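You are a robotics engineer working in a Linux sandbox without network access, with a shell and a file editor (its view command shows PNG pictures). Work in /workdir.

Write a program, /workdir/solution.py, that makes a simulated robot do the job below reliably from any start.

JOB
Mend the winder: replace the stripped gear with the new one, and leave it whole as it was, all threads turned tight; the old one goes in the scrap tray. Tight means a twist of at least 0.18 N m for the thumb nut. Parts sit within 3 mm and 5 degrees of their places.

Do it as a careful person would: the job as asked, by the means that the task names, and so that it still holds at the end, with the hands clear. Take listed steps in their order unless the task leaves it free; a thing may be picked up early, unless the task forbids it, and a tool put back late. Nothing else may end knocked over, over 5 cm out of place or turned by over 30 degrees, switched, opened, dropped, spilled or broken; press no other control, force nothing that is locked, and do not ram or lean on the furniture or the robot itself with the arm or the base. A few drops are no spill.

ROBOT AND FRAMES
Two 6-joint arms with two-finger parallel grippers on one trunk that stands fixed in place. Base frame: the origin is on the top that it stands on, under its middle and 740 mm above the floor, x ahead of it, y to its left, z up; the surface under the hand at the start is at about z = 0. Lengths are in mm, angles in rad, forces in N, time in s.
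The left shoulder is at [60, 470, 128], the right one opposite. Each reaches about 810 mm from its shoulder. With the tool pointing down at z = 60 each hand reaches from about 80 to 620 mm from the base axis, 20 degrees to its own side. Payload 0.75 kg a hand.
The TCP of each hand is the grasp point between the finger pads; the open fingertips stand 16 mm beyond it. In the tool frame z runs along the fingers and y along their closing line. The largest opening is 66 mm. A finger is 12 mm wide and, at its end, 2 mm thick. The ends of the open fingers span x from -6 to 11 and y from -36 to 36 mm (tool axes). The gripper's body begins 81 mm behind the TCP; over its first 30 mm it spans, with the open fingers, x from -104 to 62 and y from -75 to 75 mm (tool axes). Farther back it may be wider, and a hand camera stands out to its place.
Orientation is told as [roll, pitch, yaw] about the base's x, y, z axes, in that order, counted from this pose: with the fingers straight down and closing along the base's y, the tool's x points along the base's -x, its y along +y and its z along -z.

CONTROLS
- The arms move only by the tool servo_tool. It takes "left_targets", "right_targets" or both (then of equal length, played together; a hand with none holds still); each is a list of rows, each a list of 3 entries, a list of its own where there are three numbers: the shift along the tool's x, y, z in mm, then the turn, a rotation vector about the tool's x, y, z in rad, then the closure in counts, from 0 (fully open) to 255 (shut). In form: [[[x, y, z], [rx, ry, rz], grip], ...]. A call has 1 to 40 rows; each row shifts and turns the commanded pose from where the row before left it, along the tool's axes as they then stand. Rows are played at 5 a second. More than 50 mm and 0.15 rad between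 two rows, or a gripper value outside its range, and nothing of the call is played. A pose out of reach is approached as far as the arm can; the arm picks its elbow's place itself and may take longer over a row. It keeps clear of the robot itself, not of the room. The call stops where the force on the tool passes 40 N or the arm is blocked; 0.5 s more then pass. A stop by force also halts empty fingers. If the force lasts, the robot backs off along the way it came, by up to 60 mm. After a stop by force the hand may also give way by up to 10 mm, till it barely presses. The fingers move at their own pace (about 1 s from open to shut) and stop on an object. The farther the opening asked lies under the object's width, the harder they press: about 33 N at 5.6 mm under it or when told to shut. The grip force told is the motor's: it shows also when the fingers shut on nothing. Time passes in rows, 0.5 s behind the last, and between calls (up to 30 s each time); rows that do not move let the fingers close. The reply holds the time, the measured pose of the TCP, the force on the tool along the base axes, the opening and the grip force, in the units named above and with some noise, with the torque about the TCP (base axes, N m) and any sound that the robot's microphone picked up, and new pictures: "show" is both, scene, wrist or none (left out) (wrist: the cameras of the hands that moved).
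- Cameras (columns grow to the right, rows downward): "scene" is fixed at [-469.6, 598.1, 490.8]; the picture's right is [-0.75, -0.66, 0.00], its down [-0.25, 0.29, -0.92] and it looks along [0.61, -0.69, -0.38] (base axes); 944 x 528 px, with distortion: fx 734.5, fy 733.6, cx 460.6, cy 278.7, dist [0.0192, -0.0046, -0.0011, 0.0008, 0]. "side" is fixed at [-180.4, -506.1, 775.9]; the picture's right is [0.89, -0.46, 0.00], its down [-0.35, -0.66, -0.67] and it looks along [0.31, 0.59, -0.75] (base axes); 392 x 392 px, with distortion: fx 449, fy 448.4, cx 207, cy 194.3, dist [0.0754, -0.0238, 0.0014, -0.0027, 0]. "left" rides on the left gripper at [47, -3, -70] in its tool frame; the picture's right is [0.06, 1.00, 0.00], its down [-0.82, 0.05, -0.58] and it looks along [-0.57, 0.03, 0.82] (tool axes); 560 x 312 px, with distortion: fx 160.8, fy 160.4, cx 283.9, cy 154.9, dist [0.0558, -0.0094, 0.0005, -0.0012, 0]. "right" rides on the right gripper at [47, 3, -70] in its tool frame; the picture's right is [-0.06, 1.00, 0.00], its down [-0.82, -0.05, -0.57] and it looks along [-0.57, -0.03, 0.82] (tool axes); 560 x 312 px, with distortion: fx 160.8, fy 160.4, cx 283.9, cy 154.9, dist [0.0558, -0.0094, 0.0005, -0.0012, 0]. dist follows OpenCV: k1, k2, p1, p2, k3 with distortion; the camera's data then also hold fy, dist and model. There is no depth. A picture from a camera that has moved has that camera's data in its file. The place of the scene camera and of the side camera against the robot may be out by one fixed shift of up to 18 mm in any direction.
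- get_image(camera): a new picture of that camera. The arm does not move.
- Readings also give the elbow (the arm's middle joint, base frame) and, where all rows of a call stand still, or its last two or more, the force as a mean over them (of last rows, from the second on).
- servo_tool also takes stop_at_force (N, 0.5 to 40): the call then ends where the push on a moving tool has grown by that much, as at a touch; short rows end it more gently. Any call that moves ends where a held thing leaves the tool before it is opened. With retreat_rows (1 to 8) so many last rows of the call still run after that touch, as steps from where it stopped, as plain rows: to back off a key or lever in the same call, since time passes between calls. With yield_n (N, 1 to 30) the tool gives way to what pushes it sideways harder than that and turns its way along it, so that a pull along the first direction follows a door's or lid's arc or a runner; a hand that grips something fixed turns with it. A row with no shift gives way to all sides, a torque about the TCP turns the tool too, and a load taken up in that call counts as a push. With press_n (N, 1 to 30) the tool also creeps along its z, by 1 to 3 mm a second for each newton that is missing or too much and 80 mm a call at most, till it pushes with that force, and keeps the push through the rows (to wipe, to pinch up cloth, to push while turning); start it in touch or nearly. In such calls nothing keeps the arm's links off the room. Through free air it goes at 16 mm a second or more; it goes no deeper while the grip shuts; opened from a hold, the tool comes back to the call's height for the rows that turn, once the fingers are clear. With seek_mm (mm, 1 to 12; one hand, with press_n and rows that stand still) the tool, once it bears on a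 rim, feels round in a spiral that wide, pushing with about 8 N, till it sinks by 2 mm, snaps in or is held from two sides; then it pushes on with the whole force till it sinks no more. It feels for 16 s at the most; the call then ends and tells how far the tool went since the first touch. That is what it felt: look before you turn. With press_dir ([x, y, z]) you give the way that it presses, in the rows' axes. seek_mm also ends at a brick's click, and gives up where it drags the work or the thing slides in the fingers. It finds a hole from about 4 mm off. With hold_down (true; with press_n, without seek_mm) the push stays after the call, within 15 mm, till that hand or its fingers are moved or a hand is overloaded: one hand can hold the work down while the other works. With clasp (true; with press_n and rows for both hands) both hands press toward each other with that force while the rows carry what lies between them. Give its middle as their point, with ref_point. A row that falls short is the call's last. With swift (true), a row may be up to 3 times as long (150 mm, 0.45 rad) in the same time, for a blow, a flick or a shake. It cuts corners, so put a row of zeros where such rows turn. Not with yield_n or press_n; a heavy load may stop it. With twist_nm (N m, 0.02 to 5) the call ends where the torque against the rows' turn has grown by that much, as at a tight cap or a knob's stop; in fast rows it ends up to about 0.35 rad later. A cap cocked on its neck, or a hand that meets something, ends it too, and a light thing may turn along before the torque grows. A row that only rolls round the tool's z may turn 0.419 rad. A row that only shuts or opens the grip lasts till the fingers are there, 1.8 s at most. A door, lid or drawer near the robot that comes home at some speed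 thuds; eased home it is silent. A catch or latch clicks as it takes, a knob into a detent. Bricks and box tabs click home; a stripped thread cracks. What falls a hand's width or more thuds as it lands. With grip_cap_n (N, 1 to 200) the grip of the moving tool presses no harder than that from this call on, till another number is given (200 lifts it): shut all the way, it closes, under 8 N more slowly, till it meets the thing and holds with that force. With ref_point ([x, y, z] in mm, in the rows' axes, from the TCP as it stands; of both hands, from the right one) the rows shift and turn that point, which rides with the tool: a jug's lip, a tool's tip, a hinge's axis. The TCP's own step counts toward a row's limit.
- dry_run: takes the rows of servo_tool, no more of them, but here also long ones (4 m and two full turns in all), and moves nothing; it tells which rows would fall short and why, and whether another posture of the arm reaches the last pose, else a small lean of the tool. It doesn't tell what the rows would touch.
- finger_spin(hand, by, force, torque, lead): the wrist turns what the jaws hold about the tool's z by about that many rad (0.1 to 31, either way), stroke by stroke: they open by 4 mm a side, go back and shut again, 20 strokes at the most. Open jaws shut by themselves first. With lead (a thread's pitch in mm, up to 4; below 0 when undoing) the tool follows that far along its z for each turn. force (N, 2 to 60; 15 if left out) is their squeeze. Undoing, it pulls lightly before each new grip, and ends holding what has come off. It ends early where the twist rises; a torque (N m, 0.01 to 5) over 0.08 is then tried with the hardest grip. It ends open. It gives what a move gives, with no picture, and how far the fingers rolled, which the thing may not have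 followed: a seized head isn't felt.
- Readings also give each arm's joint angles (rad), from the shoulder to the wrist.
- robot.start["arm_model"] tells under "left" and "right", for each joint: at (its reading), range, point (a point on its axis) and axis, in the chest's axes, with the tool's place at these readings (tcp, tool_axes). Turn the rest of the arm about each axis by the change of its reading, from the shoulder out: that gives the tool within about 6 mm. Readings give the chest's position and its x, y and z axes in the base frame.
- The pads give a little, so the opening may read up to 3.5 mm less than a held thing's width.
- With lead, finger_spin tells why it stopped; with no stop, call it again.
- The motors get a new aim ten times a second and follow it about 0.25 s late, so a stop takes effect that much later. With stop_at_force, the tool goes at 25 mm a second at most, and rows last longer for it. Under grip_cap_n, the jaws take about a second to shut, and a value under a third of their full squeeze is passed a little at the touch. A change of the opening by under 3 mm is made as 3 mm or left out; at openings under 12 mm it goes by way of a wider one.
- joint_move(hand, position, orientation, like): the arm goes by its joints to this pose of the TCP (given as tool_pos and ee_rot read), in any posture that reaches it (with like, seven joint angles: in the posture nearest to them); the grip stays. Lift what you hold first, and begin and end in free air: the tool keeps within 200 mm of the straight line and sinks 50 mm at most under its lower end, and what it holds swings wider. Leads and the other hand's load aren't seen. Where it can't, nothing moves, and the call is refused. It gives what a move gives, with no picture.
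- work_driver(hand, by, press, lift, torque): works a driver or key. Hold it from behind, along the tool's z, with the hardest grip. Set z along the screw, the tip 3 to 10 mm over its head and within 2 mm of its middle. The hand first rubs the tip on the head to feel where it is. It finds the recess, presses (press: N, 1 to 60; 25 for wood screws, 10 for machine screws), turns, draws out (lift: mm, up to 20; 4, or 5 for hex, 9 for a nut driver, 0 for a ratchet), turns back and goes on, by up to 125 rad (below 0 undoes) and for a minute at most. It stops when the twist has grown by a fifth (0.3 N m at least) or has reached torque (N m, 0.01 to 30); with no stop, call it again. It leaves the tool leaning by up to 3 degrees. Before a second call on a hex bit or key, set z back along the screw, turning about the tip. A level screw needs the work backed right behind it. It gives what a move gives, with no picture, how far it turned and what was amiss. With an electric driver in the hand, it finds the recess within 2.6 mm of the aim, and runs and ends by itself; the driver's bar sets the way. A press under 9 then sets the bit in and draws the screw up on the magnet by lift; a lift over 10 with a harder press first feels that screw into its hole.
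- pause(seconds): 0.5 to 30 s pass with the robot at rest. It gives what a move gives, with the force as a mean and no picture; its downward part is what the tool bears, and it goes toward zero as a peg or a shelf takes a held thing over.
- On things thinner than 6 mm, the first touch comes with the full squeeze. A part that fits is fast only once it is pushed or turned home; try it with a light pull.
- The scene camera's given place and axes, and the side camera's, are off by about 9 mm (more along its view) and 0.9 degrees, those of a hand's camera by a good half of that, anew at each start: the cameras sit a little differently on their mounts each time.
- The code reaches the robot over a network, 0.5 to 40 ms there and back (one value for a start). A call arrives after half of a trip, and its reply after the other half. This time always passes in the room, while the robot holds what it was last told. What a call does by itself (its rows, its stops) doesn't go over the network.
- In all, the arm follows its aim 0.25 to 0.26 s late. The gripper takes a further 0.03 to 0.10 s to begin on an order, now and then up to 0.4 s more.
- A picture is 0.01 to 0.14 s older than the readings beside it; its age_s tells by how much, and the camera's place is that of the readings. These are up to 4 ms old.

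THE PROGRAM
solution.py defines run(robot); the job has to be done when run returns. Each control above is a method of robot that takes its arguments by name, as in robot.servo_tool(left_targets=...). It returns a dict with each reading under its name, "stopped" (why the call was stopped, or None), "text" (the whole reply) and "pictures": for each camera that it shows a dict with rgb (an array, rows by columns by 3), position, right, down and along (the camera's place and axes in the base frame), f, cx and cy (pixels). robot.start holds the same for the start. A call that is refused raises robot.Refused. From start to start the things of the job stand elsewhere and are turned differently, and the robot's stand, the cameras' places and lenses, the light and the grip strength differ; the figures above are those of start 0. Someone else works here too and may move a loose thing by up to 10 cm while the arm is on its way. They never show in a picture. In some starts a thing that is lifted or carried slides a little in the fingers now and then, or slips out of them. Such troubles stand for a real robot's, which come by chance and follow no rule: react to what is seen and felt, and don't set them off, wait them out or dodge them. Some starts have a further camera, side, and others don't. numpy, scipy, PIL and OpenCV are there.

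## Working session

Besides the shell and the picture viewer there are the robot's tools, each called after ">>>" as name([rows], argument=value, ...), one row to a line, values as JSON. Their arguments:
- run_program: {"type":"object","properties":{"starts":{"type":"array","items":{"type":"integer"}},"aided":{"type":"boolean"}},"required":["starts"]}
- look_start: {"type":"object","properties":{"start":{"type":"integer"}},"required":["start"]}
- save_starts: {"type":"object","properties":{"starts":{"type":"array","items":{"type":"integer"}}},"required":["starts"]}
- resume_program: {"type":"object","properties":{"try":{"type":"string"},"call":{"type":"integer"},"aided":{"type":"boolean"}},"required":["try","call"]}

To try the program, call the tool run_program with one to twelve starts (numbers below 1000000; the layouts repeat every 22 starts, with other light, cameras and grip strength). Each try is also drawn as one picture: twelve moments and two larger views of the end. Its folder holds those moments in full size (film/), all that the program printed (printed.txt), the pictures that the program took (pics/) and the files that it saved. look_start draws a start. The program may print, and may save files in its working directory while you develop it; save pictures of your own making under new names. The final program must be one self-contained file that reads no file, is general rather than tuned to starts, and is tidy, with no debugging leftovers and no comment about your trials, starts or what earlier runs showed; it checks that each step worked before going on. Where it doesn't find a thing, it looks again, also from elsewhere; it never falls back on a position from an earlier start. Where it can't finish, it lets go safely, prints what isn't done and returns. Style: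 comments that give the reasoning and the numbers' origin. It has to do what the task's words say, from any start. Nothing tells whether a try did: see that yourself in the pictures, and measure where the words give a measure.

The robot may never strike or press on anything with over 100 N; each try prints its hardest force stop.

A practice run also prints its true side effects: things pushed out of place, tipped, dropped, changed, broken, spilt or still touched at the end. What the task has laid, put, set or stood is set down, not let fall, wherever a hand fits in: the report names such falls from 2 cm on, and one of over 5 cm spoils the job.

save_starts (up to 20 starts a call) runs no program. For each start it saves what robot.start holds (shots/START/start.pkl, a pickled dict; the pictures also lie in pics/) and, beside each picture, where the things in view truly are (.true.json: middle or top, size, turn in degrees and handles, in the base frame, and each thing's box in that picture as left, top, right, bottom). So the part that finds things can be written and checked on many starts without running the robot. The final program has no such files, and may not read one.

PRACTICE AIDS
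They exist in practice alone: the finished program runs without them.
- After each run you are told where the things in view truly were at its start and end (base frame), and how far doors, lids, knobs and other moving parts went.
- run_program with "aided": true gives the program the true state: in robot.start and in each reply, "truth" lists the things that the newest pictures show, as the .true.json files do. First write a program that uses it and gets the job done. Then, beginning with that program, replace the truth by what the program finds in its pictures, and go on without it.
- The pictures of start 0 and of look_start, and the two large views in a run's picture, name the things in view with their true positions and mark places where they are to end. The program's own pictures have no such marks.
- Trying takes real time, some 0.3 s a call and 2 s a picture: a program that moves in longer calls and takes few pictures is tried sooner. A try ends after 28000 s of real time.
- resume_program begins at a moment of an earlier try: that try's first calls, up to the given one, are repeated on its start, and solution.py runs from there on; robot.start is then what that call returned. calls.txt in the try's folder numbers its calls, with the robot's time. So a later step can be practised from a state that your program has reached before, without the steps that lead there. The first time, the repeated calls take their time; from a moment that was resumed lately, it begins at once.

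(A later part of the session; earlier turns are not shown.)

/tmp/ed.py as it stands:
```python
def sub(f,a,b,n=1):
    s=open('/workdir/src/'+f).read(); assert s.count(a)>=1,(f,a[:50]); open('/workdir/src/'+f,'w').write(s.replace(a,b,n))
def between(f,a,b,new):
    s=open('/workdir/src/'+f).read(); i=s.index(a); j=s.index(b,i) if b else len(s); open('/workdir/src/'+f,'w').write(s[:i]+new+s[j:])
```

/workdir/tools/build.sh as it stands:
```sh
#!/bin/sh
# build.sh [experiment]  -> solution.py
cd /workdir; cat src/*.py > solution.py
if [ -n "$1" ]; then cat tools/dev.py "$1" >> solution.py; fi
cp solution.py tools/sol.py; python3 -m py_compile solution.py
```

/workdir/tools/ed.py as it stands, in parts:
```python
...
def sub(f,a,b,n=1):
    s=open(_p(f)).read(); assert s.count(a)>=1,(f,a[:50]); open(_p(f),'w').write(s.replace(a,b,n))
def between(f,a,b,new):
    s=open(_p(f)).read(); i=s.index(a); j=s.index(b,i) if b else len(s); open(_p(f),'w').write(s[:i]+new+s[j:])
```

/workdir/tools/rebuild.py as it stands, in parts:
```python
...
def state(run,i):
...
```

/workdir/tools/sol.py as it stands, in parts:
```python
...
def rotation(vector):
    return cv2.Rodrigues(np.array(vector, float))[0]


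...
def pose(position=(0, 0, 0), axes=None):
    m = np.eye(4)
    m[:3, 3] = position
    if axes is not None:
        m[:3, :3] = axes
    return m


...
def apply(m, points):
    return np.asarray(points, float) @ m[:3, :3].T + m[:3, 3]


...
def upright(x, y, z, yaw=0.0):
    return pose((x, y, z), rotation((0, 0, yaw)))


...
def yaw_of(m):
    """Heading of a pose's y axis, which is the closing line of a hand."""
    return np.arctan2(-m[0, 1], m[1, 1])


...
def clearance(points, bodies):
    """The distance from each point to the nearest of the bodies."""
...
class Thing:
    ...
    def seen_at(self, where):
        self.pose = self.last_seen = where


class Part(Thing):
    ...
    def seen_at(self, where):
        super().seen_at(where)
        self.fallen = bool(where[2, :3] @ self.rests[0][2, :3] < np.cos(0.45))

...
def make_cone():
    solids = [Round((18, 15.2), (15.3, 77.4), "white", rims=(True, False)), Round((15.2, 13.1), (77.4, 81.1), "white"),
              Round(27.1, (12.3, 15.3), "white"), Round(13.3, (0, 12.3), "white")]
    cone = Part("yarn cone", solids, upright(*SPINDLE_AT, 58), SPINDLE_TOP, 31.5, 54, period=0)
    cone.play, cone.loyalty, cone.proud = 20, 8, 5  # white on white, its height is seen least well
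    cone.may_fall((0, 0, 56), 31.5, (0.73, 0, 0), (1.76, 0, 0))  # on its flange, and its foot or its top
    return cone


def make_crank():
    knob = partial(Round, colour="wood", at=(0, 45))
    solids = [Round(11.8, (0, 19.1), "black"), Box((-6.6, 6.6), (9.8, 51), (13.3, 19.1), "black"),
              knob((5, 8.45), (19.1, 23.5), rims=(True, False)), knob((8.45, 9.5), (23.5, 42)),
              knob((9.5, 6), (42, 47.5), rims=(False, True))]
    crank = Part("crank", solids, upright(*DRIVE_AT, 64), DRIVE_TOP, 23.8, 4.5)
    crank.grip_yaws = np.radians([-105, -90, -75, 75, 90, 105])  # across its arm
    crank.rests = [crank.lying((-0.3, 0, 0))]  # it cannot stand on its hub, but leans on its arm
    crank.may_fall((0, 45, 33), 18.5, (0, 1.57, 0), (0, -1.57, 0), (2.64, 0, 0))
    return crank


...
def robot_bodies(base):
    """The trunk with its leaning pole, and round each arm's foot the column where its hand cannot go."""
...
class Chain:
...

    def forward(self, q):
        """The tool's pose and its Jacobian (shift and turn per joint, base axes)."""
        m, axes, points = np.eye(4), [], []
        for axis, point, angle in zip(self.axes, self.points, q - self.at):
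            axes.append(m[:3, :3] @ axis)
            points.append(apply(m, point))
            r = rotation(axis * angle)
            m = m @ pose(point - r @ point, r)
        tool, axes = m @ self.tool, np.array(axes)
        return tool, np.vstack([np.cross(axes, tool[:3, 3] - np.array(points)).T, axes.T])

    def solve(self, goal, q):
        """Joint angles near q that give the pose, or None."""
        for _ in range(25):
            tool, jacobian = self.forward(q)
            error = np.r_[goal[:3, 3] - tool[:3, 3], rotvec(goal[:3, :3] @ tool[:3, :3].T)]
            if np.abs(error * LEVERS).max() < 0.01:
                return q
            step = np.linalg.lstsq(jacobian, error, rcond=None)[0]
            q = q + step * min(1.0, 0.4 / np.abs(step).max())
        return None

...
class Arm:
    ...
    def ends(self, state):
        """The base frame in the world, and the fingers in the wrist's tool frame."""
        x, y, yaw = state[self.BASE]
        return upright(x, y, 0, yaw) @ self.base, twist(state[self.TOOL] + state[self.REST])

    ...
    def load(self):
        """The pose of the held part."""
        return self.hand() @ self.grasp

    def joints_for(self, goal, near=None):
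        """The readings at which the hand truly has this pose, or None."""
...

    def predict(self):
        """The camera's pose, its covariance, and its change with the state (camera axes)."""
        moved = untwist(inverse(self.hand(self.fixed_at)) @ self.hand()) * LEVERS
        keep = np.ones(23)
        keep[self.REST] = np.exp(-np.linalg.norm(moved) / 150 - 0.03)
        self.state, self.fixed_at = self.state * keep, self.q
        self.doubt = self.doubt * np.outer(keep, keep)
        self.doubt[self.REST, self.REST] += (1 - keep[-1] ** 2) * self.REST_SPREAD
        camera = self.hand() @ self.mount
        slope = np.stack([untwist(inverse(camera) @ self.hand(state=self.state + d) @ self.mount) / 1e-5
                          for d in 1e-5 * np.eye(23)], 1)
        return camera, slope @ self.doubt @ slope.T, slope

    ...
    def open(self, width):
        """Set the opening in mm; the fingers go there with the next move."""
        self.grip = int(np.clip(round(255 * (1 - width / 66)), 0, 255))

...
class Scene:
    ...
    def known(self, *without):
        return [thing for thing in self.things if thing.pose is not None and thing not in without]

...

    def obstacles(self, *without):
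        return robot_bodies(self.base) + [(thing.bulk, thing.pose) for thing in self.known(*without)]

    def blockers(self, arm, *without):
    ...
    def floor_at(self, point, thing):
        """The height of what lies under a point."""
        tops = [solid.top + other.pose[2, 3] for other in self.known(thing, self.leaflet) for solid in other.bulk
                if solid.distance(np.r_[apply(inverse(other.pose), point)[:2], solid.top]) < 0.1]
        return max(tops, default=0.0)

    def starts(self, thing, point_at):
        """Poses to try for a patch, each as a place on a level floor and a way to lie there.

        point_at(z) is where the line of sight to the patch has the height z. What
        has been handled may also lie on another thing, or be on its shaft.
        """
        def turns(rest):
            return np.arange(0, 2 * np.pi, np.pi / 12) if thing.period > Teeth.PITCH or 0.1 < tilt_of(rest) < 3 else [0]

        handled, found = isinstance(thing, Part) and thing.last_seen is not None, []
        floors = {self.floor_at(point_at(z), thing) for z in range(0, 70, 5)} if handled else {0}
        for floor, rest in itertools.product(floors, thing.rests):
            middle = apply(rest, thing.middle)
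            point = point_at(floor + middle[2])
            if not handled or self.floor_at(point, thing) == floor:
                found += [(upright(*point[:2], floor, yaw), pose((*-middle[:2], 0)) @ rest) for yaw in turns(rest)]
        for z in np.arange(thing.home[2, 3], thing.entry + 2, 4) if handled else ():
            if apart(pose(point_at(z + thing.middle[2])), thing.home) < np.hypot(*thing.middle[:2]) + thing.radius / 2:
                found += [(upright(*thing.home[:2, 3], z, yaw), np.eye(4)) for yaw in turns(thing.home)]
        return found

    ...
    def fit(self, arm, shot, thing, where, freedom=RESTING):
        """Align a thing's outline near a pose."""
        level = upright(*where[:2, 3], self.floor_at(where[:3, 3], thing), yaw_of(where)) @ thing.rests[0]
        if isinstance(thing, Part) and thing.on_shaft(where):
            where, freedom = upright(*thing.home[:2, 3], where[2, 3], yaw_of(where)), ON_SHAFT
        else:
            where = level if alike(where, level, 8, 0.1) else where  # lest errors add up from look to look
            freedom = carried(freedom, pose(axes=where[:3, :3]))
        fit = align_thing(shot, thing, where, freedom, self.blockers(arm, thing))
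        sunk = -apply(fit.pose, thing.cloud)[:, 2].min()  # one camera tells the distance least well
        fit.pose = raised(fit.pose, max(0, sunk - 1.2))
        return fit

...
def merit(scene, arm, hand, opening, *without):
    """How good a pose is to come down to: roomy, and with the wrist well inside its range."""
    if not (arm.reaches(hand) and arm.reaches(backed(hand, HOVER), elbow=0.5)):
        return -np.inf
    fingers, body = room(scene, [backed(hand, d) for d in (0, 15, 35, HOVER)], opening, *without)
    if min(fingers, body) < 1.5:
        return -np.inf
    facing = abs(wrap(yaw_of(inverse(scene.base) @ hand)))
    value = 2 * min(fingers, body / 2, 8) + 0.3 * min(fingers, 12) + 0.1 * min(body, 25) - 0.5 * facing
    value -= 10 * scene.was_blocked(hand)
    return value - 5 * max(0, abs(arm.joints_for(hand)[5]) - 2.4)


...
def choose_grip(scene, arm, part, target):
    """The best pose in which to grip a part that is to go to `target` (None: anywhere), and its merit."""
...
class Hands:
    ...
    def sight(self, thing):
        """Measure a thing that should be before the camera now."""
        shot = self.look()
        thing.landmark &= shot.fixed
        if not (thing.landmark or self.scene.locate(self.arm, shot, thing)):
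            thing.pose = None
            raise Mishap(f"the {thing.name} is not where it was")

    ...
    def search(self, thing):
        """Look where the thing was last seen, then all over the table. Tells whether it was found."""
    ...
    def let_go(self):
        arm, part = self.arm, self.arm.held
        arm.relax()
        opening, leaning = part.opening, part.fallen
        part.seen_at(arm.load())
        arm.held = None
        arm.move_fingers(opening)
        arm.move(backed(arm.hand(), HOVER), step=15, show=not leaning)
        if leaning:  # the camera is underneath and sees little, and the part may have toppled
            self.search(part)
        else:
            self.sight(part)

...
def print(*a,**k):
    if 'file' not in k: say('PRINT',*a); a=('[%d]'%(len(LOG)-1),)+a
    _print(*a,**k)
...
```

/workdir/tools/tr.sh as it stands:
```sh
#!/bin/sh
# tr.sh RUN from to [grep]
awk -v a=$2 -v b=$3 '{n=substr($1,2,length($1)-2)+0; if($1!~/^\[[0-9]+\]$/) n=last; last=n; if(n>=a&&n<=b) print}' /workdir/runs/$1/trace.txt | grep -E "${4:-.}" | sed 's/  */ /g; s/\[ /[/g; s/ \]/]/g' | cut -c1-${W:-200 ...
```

```bash
cd /workdir; cat src/j_steps.py; cat tools/dev.py
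```

```text
# ---------------------------------------------------------------- the job

TIGHT = 0.27  # N m beyond what free turning takes: 0.18 is asked for, the rest covers the noise
THREAD_END = 66  # the nut's foot leaves the thread here, six turns above its seat


class Job(Hands):
    """The steps of the repair. Each can be begun again from whatever a mishap has left."""

    def survey(self):
        scene = self.scene
        if scene.frame.pose is None:
            self.find_winder()
        if scene.leaflet.pose is None and self.ready:
            self.search(scene.leaflet)  # only to keep clear of it; the job can go on without
        for arm in self.arms:
            self.calibrate(arm)
            if arm is self.ready[0]:
                scene.base = arm.ends(arm.state)[0]
        self.need(scene.tray)
        self.need(scene.new_gear)

    def bring_new_gear_near(self):
        """If no arm reaches both the new gear and the stud, pass it on while the table is still empty."""
        gear = self.scene.new_gear
        if self.arm.held is not gear:
            self.need(gear)
            if any(spans(arm, gear, gear.pose) and spans(arm, gear, raised(gear.home, 20)) for arm in self.ready):
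                return
        self.hand_over(gear)

    def take_off(self, part):
        self.tend(part)
        if self.arm.held is part or part.pose[2, 3] > 8:  # else it has come to stand on the table already
            self.fetch(part)
            self.lay_aside()

    def pick_up(self, part):
        if part is self.scene.nut and part.on_shaft(part.pose):
            self.unscrew()
        else:
            super().pick_up(part)

    def scrap_old_gear(self):
        scene = self.scene
        gear, tray = scene.old_gear, scene.tray

        def spot():
            return choose_turn(scene, self.arm, raised(tray.pose, TRAY_FLOOR))

        def scrapped():
            points = apply(inverse(tray.pose) @ gear.pose, gear.cloud)
            return (tray.solids[0].distance(points * [1, 1, 0]) < 2).all() and points[:, 2].min() < TRAY_FLOOR + 6

        self.need(tray)
        if self.arm.held is not gear:
            self.need(gear)
            if scrapped():
                return
        self.fetch(gear, raised(tray.pose, TRAY_FLOOR))
        for _ in range(3):  # the tray may be moved meanwhile
            expected = tray.pose
            self.travel(raised(spot(), 70) @ inverse(self.arm.grasp))
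            self.sight(tray)
            if apart(expected, tray.pose) < 10:
                break
        self.set_down(spot())
        self.sight(tray)
        if not scrapped():
            raise Mishap("the stripped gear does not lie in the tray")

    def put_on(self, part):
        """Slip a part over its shaft, turn it as it belongs, and measure that it sits."""
        self.fetch(part, part.home)
        arm = self.arm
        arm.sounds.clear()
        self.slip_on(choose_turn(self.scene, arm, part.home), part.home[2, 3])
        part.snapped = "snap" in arm.sounds
        if part is self.scene.crank:  # let go, it would lean towards its knob and turn
            self.snap(part)
        for _ in range(2 * bool(part.period)):
            self.look()
            askew = wrap(yaw_of(arm.load()), part.period)
            if abs(askew) < 0.02:
                break
            arm.roll(-askew)
        self.let_go()
        self.check_seat(part)

    def sits(self, part):
        """Of the 5 degrees that are allowed, 2 are left for the error of the measurement."""
        return part.pose is not None and part.on_shaft(part.pose) \
            and (part.snapped or part.pose[2, 3] < part.home[2, 3] + part.proud) \
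            and not (part.period and abs(wrap(yaw_of(part.pose), part.period)) > np.radians(3))

    def check_seat(self, part):
        if not self.sits(part):
            raise Mishap(f"the {part.name} does not sit right")
        if part.snapped or part is self.scene.cover:
            part.pose, part.landmark = part.home @ upright(0, 0, 0, yaw_of(part.pose)), True

    def snap(self, part):
        """Push harder and harder until a snap is heard. Give up if the pads slide."""
        arm, start = self.arm, self.arm.hand()[2, 3]
        for force in np.arange(8, 60, 2.5):
            if part.snapped or arm.strained() or arm.hand()[2, 3] < start - 7:
                break
            arm.bear_down(force)
            part.snapped = "snap" in arm.sounds

    def push_from_above(self, part):
        """Snap a part home with the shut fingertips, which cannot slide as the pads do."""
        arm, tips = self.arm, (4, 0, 16)
        arm.open(0)
        arm.sounds.clear()
        top = raised(part.home, part.pose[2, 3] - part.home[2, 3] + part.hub_top)[:3, 3]
        goal = hand_at(*top, yaw_of(arm.hand())) @ pose(-np.array(tips))
        arm.move(raised(goal, 25))
        for tries in range(3):
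            arm.move(raised(goal, 10), step=8, show=True)
            self.look()
            arm.move(raised(goal, 3), step=3)
            arm.touch(12)
            miss = (apply(arm.hand(), tips) - top) * [1, 1, 0]
            if np.linalg.norm(miss) < 1.3:  # a push off its middle would cock it
                break
            goal = pose(-miss) @ goal
        part.snapped = "snap" in arm.sounds
        self.snap(part)
        arm.relax()
        arm.move(raised(goal, 15), step=5, learn=False)
        arm.open(part.opening)
        arm.move(raised(goal, 40), step=10, show=True)
        self.sight(part)

    def push_on(self, part):
        """Fit the crank or the cone, which are push fits."""
        if not self.sits(part):
            self.put_on(part)
        if not part.snapped:
            self.push_from_above(part)
        if not part.snapped:
            raise Mishap(f"the {part.name} has not snapped home")
        self.check_seat(part)

    # ------------------------------------------------------------ the thumb nut

    def grip_for_stroke(self, way):
        """Roll the open hand back and grip the nut for a stroke (way 1 undoes). Gives the grasp."""
        arm, nut = self.arm, self.scene.nut
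        arm.roll(arm.roll_left(-way), step=0.4, show=True)
        self.sight(nut)
        if not nut.on_shaft(nut.pose):
            raise Mishap("the thumb nut is not on its stud")
        arm.settle(hand_at(0, 0, nut.pose[2, 3] + nut.tips + 16, yaw_of(arm.hand())), (0.8, 1.2, 0.02), tries=4)
        return self.shut_on(nut)

    def comes_along(self):
        """Pull lightly, with about 10 N. Tells whether the gripped nut follows."""
        arm, before = self.arm, self.arm.hand()
        arm.move(raised(before, 8), step=4, learn=False)
        if arm.hand()[2, 3] > before[2, 3] + 4.5:
            return True
        arm.relax()
        return False

    def unscrew(self):
        arm, nut = self.arm, self.scene.nut
        nut.landmark = False
        for _ in range(16):
            grasp, stroke = self.grip_for_stroke(1), arm.roll_left(1)
            arm.roll(stroke)
            nut.pose = raised(nut.pose, THREAD_PITCH * stroke / (2 * np.pi))
            if nut.pose[2, 3] > THREAD_END - 1.5 and self.comes_along():
                return self.lift(nut, grasp)
            arm.move_fingers(nut.opening)
        raise Mishap("the thumb nut does not come off")

    def start_thread(self):
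        """Set the nut on the stud and give it one long stroke, after which it must hold."""
        nut = self.scene.nut
        self.fetch(nut, nut.home)
        arm = self.arm
        hand = hand_at(0, 0, THREAD_END + nut.tips + 16, yaw_of(self.scene.base))
        yaw = yaw_of(hand) + arm.roll_left(1, arm.joints_for(hand)) + yaw_of(arm.load()) - yaw_of(arm.hand())
        self.slip_on(upright(0, 0, THREAD_END, yaw), THREAD_END)
        stroke = arm.roll_left(-1)
        arm.roll(stroke, twist_nm=0.25)
        sunk = arm.load()[2, 3] < THREAD_END - 3
        if self.comes_along():
            if sunk:  # centred and still free: it has landed upside down after a fall, which does not show
                self.draw_up(nut.free)
                self.lay_aside()
                nut.seen_at(nut.pose @ nut.lying((np.pi, 0, 0)))
            raise Mishap("the thumb nut has not caught the thread")
        nut.seen_at(upright(0, 0, THREAD_END + THREAD_PITCH * stroke / (2 * np.pi)))
        arm.held = None
        arm.move_fingers(nut.opening)

    def screw_on(self):
        nut = self.scene.nut
        if self.arm.held is not nut:
            self.need(nut)
        if nut.pose is not None and nut.on_shaft(nut.pose) and nut.pose[2, 3] < THREAD_END - 1:
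            self.approach(nut)
        else:
            self.start_thread()
        arm = self.arm
        for _ in range(16):
            self.grip_for_stroke(-1)
            arm.roll(-0.15)
            running = arm.torque[2]
            # A stop by torque comes a quarter of a second late, so the last turns are slow.
            step = 0.08 if nut.pose[2, 3] < nut.home[2, 3] + 1.8 else 0.3
            seated = not arm.roll(arm.roll_left(-1) + 0.4, step, twist_nm=0.15, may_stop=True)
            tight = seated and self.tighten(running)
            arm.move_fingers(nut.opening)
            if seated:
                arm.sync()
            if tight:
                arm.move(backed(arm.hand(), HOVER), step=15, show=True)
                self.sight(nut)
                return self.check_seat(nut)
        raise Mishap("the thumb nut does not get tight")

    def tighten(self, running):
        """Turn on in small steps, each 0.1 to 0.2 N m against the soft wrist, until the twist is there."""
        for _ in range(15):
            self.arm.roll(-0.015)
            if self.arm.torque[2] - running > TIGHT:
                return True
        return False

    # ------------------------------------------------------------ the whole

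    def steps(self):
        scene = self.scene
        steps = [("finding the winder and the parts", self.survey),
                 ("bringing the new gear within reach", self.bring_new_gear_near)]
        steps += [(f"taking the {part.name} off", partial(self.take_off, part)) for part in scene.outer[::-1]]
        return steps + [("putting the stripped gear in the tray", self.scrap_old_gear),
                        ("fitting the new gear", partial(self.put_on, scene.new_gear)),
                        ("fitting the cover", partial(self.put_on, scene.cover)),
                        ("screwing the thumb nut tight", self.screw_on),
                        ("fitting the crank", partial(self.push_on, scene.crank)),
                        ("fitting the yarn cone", partial(self.push_on, scene.cone)),
                        ("taking the hands away", self.rest)]

    def attempt(self, name, step):
        for tries in range(10):
            try:
                if tries:
                    self.recover()
                return step()
            except (Mishap, self.robot.Refused) as mishap:
                print(f"While {name}: {mishap}.")
        raise Failure("it went wrong too often")

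    def give_up(self):
        """Set down what is held and take the hand away, as far as that can still be done."""
        def put_away():
            self.recover()
            if self.arm.held:
                self.lay_aside()

        for action in (put_away, lambda: self.arm.held and self.set_free(), self.rest):
            try:
                action()
            except (Mishap, Failure, self.robot.Refused) as mishap:
                print(f"While giving up: {mishap}.")

    def set_free(self):
        """Let go of a part that cannot be brought to a free place, once something carries it."""
        self.arm.touch(self.arm.load()[2, 3])
        self.let_go()


def run(robot):
    job = Job(robot)
    steps = job.steps()
    for index, (name, step) in enumerate(steps):
        try:
            job.attempt(name, step)
        except Failure as failure:
            job.give_up()
            print(f"Stopped, as {failure}. Not done: {'; '.join(name for name, _ in steps[index:])}.")
            return
    print("The winder is mended.")


# ======== development harness ========
import pickle, time, sys, io, traceback, gzip
np.set_printoptions(precision=2, suppress=True, linewidth=200)
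LOG=[]; RESUME=None; QUIET=[False]; GUARD=False; TRACE=[]; STOP_AFTER=None; JOB=[]
def pack(o):
    o=dict(o)
    if o.get('pictures'): o['pictures']={c:dict(p,rgb=cv2.imencode('.png',p['rgb'])[1]) for c,p in o['pictures'].items()}
    return o
def unpack(o):
    o=dict(o)
    if o.get('pictures'): o['pictures']={c:dict(p,rgb=cv2.imdecode(p['rgb'],1) if p['rgb'].ndim<3 else p['rgb']) for c,p in o['pictures'].items()}
    return o
class Spy:
    def __init__(s,robot):
        s._r=robot; s._old=pickle.load(open('/workdir/runs/%s/log.pkl'%RESUME[0],'rb'))[:RESUME[1]+1] if RESUME else []
        s.start=unpack(s._old[0]['out']) if s._old else robot.start; s.Refused=robot.Refused; s.truth={}; s._see(s.start); LOG.append(dict(name='start',out=pack(s.start),args={})); QUIET[0]=bool(s._old)
    def _see(s,o):
        for t in o.get('truth',[]): s.truth[t['name']]=dict(t,call=len(LOG))
    def __getattr__(s,n):
        def f(*a,**k):
            i=len(LOG)
            if i<len(s._old):
                e=s._old[i]; o=unpack(e['out']); assert e['name']==n,('replay',i,n,e['name'])
                for h in('left_targets','right_targets'):
                    if h in k:
                        d=np.abs(np.sum([r[0] for r in k[h]],0)-np.sum([r[0] for r in e['args'][h]],0)).max()
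                        if d>.3: TRACE.append('replay differs %d %.1f'%(i,d))
            else:
                QUIET[0]=False
                try: o=getattr(s._r,n)(*a,**k)
                except s.Refused as e: say('REFUSED',n,e); raise
            s._see(o); LOG.append(dict(name=n,args=k,out=pack(o)))
            for l in o['text'].split('\n'):
                if l and not l.startswith(('t:','left','right','chest','taken','stops so far')): say('  >',l[:300])
            return o
        return f
def say(*a):
    b=io.StringIO(); print(f'[{len(LOG)-1}]',*a,file=b,end=''); TRACE.append(b.getvalue())
def note(**k): LOG[-1].setdefault('notes',[]).append(k)
def brief(m): return 'None' if m is None else '%s yaw %.1f tilt %.1f'%(m[:3,3].round(1),np.degrees(yaw_of(m)),np.degrees(tilt_of(m)))
NAMES={'cover':'gear cover'}
def truth_of(thing):
    j=JOB[0]; T=j.robot.truth; t=T.get(NAMES.get(thing.name,thing.name))
    if not t or t['call']!=len(LOG)-1 or 'centre' not in t: return ''
    if len(JOB)<2: JOB.append(np.r_[[x for x in LOG[0]['out']['truth'] if x['name']=='thumb nut'][0]['centre'][:2],0])
    return '| TRUE %s yaw %.0f tilt %.0f z %s'%(np.array(t['centre'])-JOB[1],wrap(t['yaw']+90,360),t['tilt'],t['foot_top_z'])
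def wrapm(cls,name,after=None,before=None):
    f=getattr(cls,name) if cls else globals()[name]
    def g(*a,**k):
        if before: before(*a,**k)
        t0=time.process_time(); r=f(*a,**k); CPU[name]=CPU.get(name,0)+time.process_time()-t0
        if after: after(r,*a,**k)
        return r
    if cls: setattr(cls,name,g)
    else: globals()[name]=g
CPU={}; FIT=[None]; H0=[None]
def _al(r,*a,**k): FIT[0]=r
wrapm(None,'align',_al); wrapm(None,'align_thing',_al)
def _fb(s,arm,*a,**k): H0[0]=arm.hand(); FIT[0]=None
def _fa(r,s,arm,shot,**k):
    h=arm.hand(); f=FIT[0]
    say('fix',arm.side[0],r,'%.2f/%d'%(f.match,f.count) if f else '-','hand',h[:3,3].round(1),'yaw %.2f'%yaw_of(h),'moved',(h[:3,3]-H0[0][:3,3]).round(1),'%.1fdeg'%np.degrees(np.linalg.norm(untwist(inverse(h)@H0[0])[3:])))
    note(camera=shot.camera,hand=h,mount=arm.mount,width=arm.width,side=arm.side,poses={t.name:t.pose for t in s.known()},marks=[t.name for t in s.known() if t.landmark],held=arm.held and arm.held.name,grasp=arm.grasp,base=s.base)
wrapm(Scene,'fix',_fa,_fb)
FITS=[]
wrapm(Scene,'fit',lambda r,*a:FITS.append(r))
def _loc(r,s,arm,shot,t):
    f=max(FITS,key=lambda f:f.match,default=None)
    say('  track',t.name,r,' '.join('%.2f/%d'%(x.match,x.count) for x in FITS),brief(t.pose if r else f and f.pose),truth_of(t))
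    if f: note(track=t.name,pose=f.pose,ok=r)
wrapm(Scene,'locate',_loc,lambda *a:FITS.clear())
wrapm(View,'find',lambda r,s,t,f:say('  find',t.name,[('%.2f'%v,w[:3,3].round().tolist(),round(np.degrees(tilt_of(w)))) for v,w in r[:4]]))
wrapm(Scene,'check_grasp',lambda r,s,arm,shot:(say('  grasp',arm.held.name,'%.2f'%FIT[0].match,'in hand',arm.grasp[:3,3].round(1),'lean',np.degrees(arm.grasp[:2,2]).round(1),'w',arm.width,'load',brief(arm.load()),truth_of(arm.held)),note(track=arm.held.name,pose=arm.load(),ok=True)))
def st(arm): return 'hand %s yaw %.2f w %.1f F %s Tz %.2f'%(arm.hand()[:3,3].round(1),yaw_of(arm.hand()),arm.width,arm.force,arm.torque[2])+(' load %s'%arm.load()[:3,3].round(1) if arm.held else '')
wrapm(Arm,'settle',lambda r,s,g,*a,**k:say('settle %.1f'%r,st(s)))
wrapm(Arm,'move',lambda r,s,*g,**k:say('move',len(g),'miss',(s.hand()[:3,3]-g[-1][:3,3]).round(1),st(s)))
wrapm(Arm,'roll',lambda r,s,a,*b,**k:say('roll %.2f'%a,r,st(s)))
wrapm(Arm,'bear_down',lambda r,s,a:say('bear',a,st(s))); wrapm(Arm,'touch',lambda r,s,a:say('touch %.1f'%a,st(s)))
wrapm(Arm,'move_fingers',lambda r,s,a,**k:say('fingers',a,'gf',s.reply[s.side+'_grasp_force'],st(s)))
for n in('choose_grip','choose_route','choose_viewpoint','choose_turn'): wrapm(None,n)
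wrapm(None,'choose_spot',lambda r,s,arms,p,*a:say('spot',p.name,brief(r)))
wrapm(Arm,'dip',lambda r,s,a:say('dip %.1f'%a,st(s)))
wrapm(Arm,'seek',lambda r,s:say('seek',st(s)))
wrapm(Arm,'sync',lambda r,s:say('sync',st(s)))
wrapm(Arm,'relax',lambda r,s:say('relax',st(s)))
wrapm(None,'find_mount',lambda r,s,nom,w:say('mount',r[:3,3]))
class Enough(BaseException): pass
def _step(s,name,step):
    say('=====',name,'t=%.0f'%s.arm.reply['t'])
    if STOP_AFTER and name.startswith(STOP_AFTER): raise Enough
wrapm(Job,'attempt',None,_step)
wrapm(Job,'__init__',None,lambda s,r:JOB.append(s))
_print=print
def print(*a,**k):
    if 'file' not in k: say('PRINT',*a); a=('[%d]'%(len(LOG)-1),)+a
    _print(*a,**k)
_run=run
def run(robot):
    try: (globals().get('main') or _run)(Spy(robot))
    except Enough: pass
    except Exception: print(traceback.format_exc()[-1500:])
    finally:
        say('cpu',{k:round(v,1) for k,v in CPU.items()}); say('band',[a.band.round(3).tolist() for a in JOB[0].arms] if JOB else '')
        pickle.dump(LOG,open('log.pkl','wb')); open('trace.txt','w').write('\n'.join(TRACE)+'\n')
```

```bash
cd /workdir/tools; cat ed.py rebuild.py | head -60; python3 - <<'E'
import pickle,numpy as np
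np.set_printoptions(precision=1,suppress=True)
s=pickle.load(open('/workdir/shots/0/start.pkl','rb'))
m=s['arm_model']['left']
for k in m: print(k,np.array(m[k]))
E
W=200 ./tr.sh 023_start0 19 37
```

```text
def _p(f): return '/workdir/src/'+f+('' if f.endswith('.py') else '.py')
def sub(f,a,b,n=1):
    s=open(_p(f)).read(); assert s.count(a)>=1,(f,a[:50]); open(_p(f),'w').write(s.replace(a,b,n))
def between(f,a,b,new):
    s=open(_p(f)).read(); i=s.index(a); j=s.index(b,i) if b else len(s); open(_p(f),'w').write(s[:i]+new+s[j:])
# state of a run at a call, for offline planning checks
from show import *
class Fake:
    def __init__(s,st): s.start=dict(st,pictures={c:unpack(p) for c,p in st['pictures'].items()})
def state(run,i):
    L=loadlog(run); sc=Scene(); T={t.name:t for t in sc.things}; rb=Fake(L[0]['out'])
    n=[x for e in L[:i+1] for x in e.get('notes',[]) if 'camera' in x][-1]
    sc.base=n['base']
    for k,p in n['poses'].items(): T[k].pose=T[k].last_seen=p; T[k].landmark=k in n['marks']
    arms=[Arm(rb,s) for s in('left','right')]
    for a in arms:
        a.base=sc.base; a.read([e['out'] for e in L[:i+1] if 'left_tool_pos' in e['out']][-1])
    return L,sc,arms
at [ 0.9  0.   0.   1.3 -0.   1.8  0.9]
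range [[-3.1  3.1]
 [-1.8  1.2]
 [ 0.   0. ]
 [ 0.   3.1]
 [-3.1  3.1]
 [-1.8  2.2]
 [-3.1  3.1]]
point [[ 60.  470.  -48. ]
 [ 60.  470.    0. ]
 [ 60.  470.    0. ]
 [107.1 414.9 297.2]
 [234.7 265.7 335.2]
 [298.6 191.1 354.3]
 [298.  191.9 249.5]]
axis [[ 0.   0.  -1. ]
 [ 0.8  0.7  0. ]
 [ 0.   0.   0. ]
 [ 0.8  0.7  0. ]
 [-0.6  0.7 -0.2]
 [ 0.8  0.7  0. ]
 [ 0.  -0.   1. ]]
slides [False False False False False False False]
tcp [297.5 192.6 154.5]
tool_axes [[-1.  0.  0.]
 [ 0.  1.  0.]
 [-0.  0. -1.]]
[19] > heard: pop
[19] move 1 miss [-0.2 0.4 1.5] hand [2.4 -44.6 157.7] yaw 0.00 w 30.6 F [-1.4 0.4 -7.8] Tz -0.06 load [-0.1 -44.1 87.5]
[19] fix r True 0.82/498 hand [2.7 -44.6 157.9] yaw 0.00 moved [0.3 -0.1 0.2] 0.0deg
[19] grasp yarn cone 0.77 in hand [2.4 -0. 70.6] lean [0. -0.1] w 30.6 load [0.3 -44.2 87.3] yaw 0.1 tilt 0.5 | TRUE [0. -45. 128.] yaw 0 tilt 1 z [87.0, 169.0]
[19] spot cover [-127.2 159.5 0.] yaw -0.0 tilt 0.0
[19] spot yarn cone [-120.9 -120.6 0.] yaw -0.0 tilt 0.0
[20] move 2 miss [2.4 -1.2 0.2] hand [-116.1 -121.7 115.8] yaw 0.00 w 30.6 F [-1.4 2.9 6.7] Tz 0.04 load [-118.5 -121.9 45.2]
[21] > stopped in row 12 (right hand): the force on the tool passed its limit at 47 N (the readings are from after the stop); the commanded pose is now the measured one
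[21] PRINT While taking the yarn cone off: stopped in row 12 (right hand): the force on the tool passed its limit at 47 N (the readings are from after the stop); the commanded pose is now the measured
[22] sync hand [-72.7 -111.9 92.4] yaw 0.05 w 30.6 F [-2.8 -3. 3.9] Tz 0.05 load [-129.7 -117.7 51.2]
[23] move 1 miss [0. 0.6 -3.] hand [-72.7 -111.3 99.4] yaw 0.05 w 30.6 F [-1.3 -1.1 -9.2] Tz -0.18 load [-129.8 -117.7 58.4]
[23] fix r True 1.00/31 hand [-73.2 -111.7 99.3] yaw 0.05 moved [-0.5 -0.4 -0.1] 0.2deg
[23] grasp yarn cone 0.84 in hand [2.4 -0.1 70.4] lean [0.1 -0.1] w 30.6 load [-130.2 -118.3 58.6] yaw 2.9 tilt 52.6 | TRUE [-98. -115. 83.] yaw 3 tilt 53 z [35.0, 132.0]
[23] spot cover [-127.2 159.5 0.] yaw -0.0 tilt 0.0
[23] spot yarn cone [-120.9 -120.6 0.] yaw -0.0 tilt 0.0
[24] move 3 miss [0.9 -0.3 -0.6] hand [-117.4 -120.7 87.8] yaw -0.00 w 30.6 F [0. 2.4 6.6] Tz 0.02 load [-120.5 -121.2 17.4]
[24] fix r True 1.00/33 hand [-117.9 -120.1 87.9] yaw -0.00 moved [-0.5 0.6 0.2] 0.0deg
[24] grasp yarn cone 0.77 in hand [2.3 -0.1 70.7] lean [0. -0.] w 30.6 load [-120.9 -120.7 17.2] yaw -0.1 tilt 0.6 | TRUE [-121. -121. 59.] yaw 0 tilt 0 z [18.0, 99.0]
[25] move 1 miss [-0.1 1. -1.8] hand [-118.7 -119.4 73.9] yaw -0.00 w 30.6 F [0.2 3.5 4.9] Tz -0.03 load [-121.7 -120. 3.2]
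[28] touch 20.0 hand [-118.8 -119.7 69.9] yaw -0.00 w 30.6 F [-0.6 3.5 14.8] Tz -0.02 load [-121.8 -120.1 -0.9]
[29] relax hand [-119. -120.3 69.5] yaw -0.01 w 30.6 F [1.5 -7.1 -5.8] Tz 0.04 load [-122. -121. -1.2]
[30] fingers 51.5 gf 0.1 hand [-119.8 -120.3 69.9] yaw -0.00 w 51.8 F [0.6 -3.9 -3.4] Tz 0.03
[31] move 1 miss [-0.8 0.4 1.7] hand [-119.8 -119.4 126.6] yaw -0.01 w 51.8 F [0.2 -0.8 -8.5] Tz -0.02
[31] fix r True 0.85/164 hand [-119.9 -119.5 127.1] yaw -0.01 moved [-0.1 -0.1 0.5] 0.0deg
[31] track yarn cone True 0.81/186 [-122.8 -121.1 -0.3] yaw -0.4 tilt 0.4 | TRUE [-122. -121. 41.] yaw 0 tilt 0 z [0.0, 81.0]
[31] ===== taking the crank off t=78
[32] move 1 miss [1. 1.1 -0.2] hand [155.8 -473.3 319.8] yaw -0.01 w 51.8 F [-9. 0.4 -10.9] Tz -0.02
[33] move 1 miss [-2.6 0.2 -2.1] hand [-2.1 58.3 137.4] yaw -1.31 w 40.0 F [-2.1 13.7 -1.8] Tz 0.03
[33] fix l True 0.91/542 hand [-3.3 58.1 137.2] yaw -1.31 moved [-1.2 -0.2 -0.2] 0.1deg
[34] move 1 miss [-3.9 -0.4 -2.4] hand [-3.4 57.7 100.1] yaw -1.31 w 40.0 F [0.6 -1.5 6.1] Tz 0.03
[34] fix l True 0.90/474 hand [-3.8 57.4 100.] yaw -1.31 moved [-0.4 -0.3 -0.1] 0.1deg
[36] settle 1.0 hand [-0.4 57.3 100.6] yaw -1.31 w 40.0 F [0.3 -3.2 -8.3] Tz -0.03
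[37] move 1 miss [-0.4 0.4 -1.9] hand [0.1 58.4 82.6] yaw -1.31 w 40.0 F [0.1 -2.4 6.1] Tz -0.01
[37] fix l True 0.87/448 hand [-0.3 58.5 82.4] yaw -1.31 moved [-0.4 0.1 -0.2] 0.0deg
```

```bash
cd /workdir; cat /tmp/e2.py; cat runs/023_start0/printed.txt | head -40; ls runs/023_start0
```

```text
# experiment: make parts fall over when they are first laid aside
DONE=set(); _sd=Hands.set_down
def sd(s,spot):
    a=s.arm; p=a.held; sc=s.scene
    if p.name in DONE or p not in (sc.cone,sc.crank,sc.nut): return _sd(s,spot)
    DONE.add(p.name)
    if p is sc.nut:
        _sd(s,spot); p.seen_at(p.pose@p.lying((np.pi,0,0))); raise Mishap('TEST nut declared inverted')
    s.travel(s.holding_at(spot,spot[2,3]+45))
    u=unit((spot[:3,3]-apply(sc.base,a.chain.shoulder))*[1,1,0])
    if p is sc.crank: u=a.load()[:3,1]*[1,1,0]
    m=a.load(); g=pose(m[:3,3]-[0,0,10],rotation(u*1.0)@m[:3,:3])@inverse(a.grasp)
    if not a.reaches(g): g=pose(m[:3,3]-[0,0,10],rotation(-u*1.0)@m[:3,:3])@inverse(a.grasp)
    a.move(g); a.move_fingers(50); p.last_seen=a.load(); a.held=None; a.move(backed(a.hand(),40)); a.move(hand_at(*a.hand()[:2,3],170,yaw_of(a.hand())))
    raise Mishap('TEST dropped')
Hands.set_down=sd
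STOP_AFTER='taking the cover'
[21] While taking the yarn cone off: stopped in row 12 (right hand): the force on the tool passed its limit at 47 N (the readings are from after the stop); the commanded pose is now the measured one.
[45] While taking the crank off: TEST dropped.
[106] While taking the thumb nut off: TEST nut declared inverted.
calls.txt
film
film.png
log.pkl
pics
printed.txt
solution.py
trace.txt
```

```bash
cd /workdir/tools; python3 - <<'E'
from ed import *
sub('c_parts','(0.73, 0, 0), (1.76, 0, 0))','(0.92, 0, 0), (1.76, 0, 0))')
sub('c_parts','(0, 1.57, 0), (0, -1.57, 0), (2.64, 0, 0))','(0, 1.52, 0), (0, -1.52, 0), (2.64, 0, 0))')
between('e_arm','    def forward(self, q):','    def solve(self','''    def links(self, q):
        """The tool's pose, and each joint's axis and a point on it."""
        m, axes, points = np.eye(4), [], []
        for axis, point, angle in zip(self.axes, self.points, q - self.at):
            axes.append(m[:3, :3] @ axis)
            points.append(apply(m, point))
            r = rotation(axis * angle)
            m = m @ pose(point - r @ point, r)
        return m @ self.tool, np.array(axes), np.array(points)

    def forward(self, q):
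        """The tool's pose and its Jacobian (shift and turn per joint, base axes)."""
        tool, axes, points = self.links(q)
        return tool, np.vstack([np.cross(axes, tool[:3, 3] - points).T, axes.T])

''')
sub('e_arm','''    def predict(self):''','''    def forearm(self, goal):
        """Points from the elbow to the wrist, when the hand has this pose."""
        points = self.chain.links(self.joints_for(goal))[2]
        return apply(self.ends(self.state)[0], np.linspace(points[2], points[4], 10))

    def predict(self):''')
sub('h_plan','''    if min(fingers, body) < 1.5:
        return -np.inf
''','''    if min(fingers, body) < 1.5 or clearance(arm.forearm(hand), scene.bulks(*without)).min() < 55:
        return -np.inf
''')
sub('g_scene','''    def obstacles(self, *without):
        return robot_bodies(self.base) + [(thing.bulk, thing.pose) for thing in self.known(*without)]
''','''    def bulks(self, *without):
        return [(thing.bulk, thing.pose) for thing in self.known(*without)]

    def obstacles(self, *without):
        return robot_bodies(self.base) + self.bulks(*without)
''')
sub('g_scene','''    def starts(self, thing, point_at):''','''    def level(self, thing, where):
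        """The pose in which a thing stands squarely on what lies under it."""
        return upright(*where[:2, 3], self.floor_at(where[:3, 3], thing), yaw_of(where)) @ thing.rests[0]

    def starts(self, thing, point_at):''')
sub('g_scene','''        level = upright(*where[:2, 3], self.floor_at(where[:3, 3], thing), yaw_of(where)) @ thing.rests[0]
''','''        level = self.level(thing, where)
''')
sub('i_job','''            self.search(part)
        else:
            self.sight(part)''','''            part.seen_at(part.pose if part.fallen else self.scene.level(part, part.pose))
            self.search(part)
        else:
            self.sight(part)''')
E
cd /workdir; tools/build.sh /tmp/e0.py; cd tools; python3 - <<'E'
from rebuild import *
for run,i in (('023_start5',30),('023_start0',30)):
    L,sc,arms=state(run,i)
    for a in arms:
        for p in (sc.crank,sc.cone,sc.new_gear):
            if p.pose is None: continue
            g,v=choose_grip(sc,a,p,None)
            print(run,a.side,p.name,round(v,1), None if v==-np.inf else clearance(a.forearm(p.pose@g),sc.bulks(p)).min().round())
E
```

```text
023_start5 left crank 21.5 173.0
023_start5 left yarn cone 22.1 195.0
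023_start5 left new gear 21.2 163.0
023_start5 right crank -inf None
023_start5 right yarn cone -inf None
023_start5 right new gear 21.2 170.0
023_start0 left crank 21.5 208.0
023_start0 left new gear -inf None
023_start0 right crank 21.4 165.0
023_start0 right new gear -inf None
```

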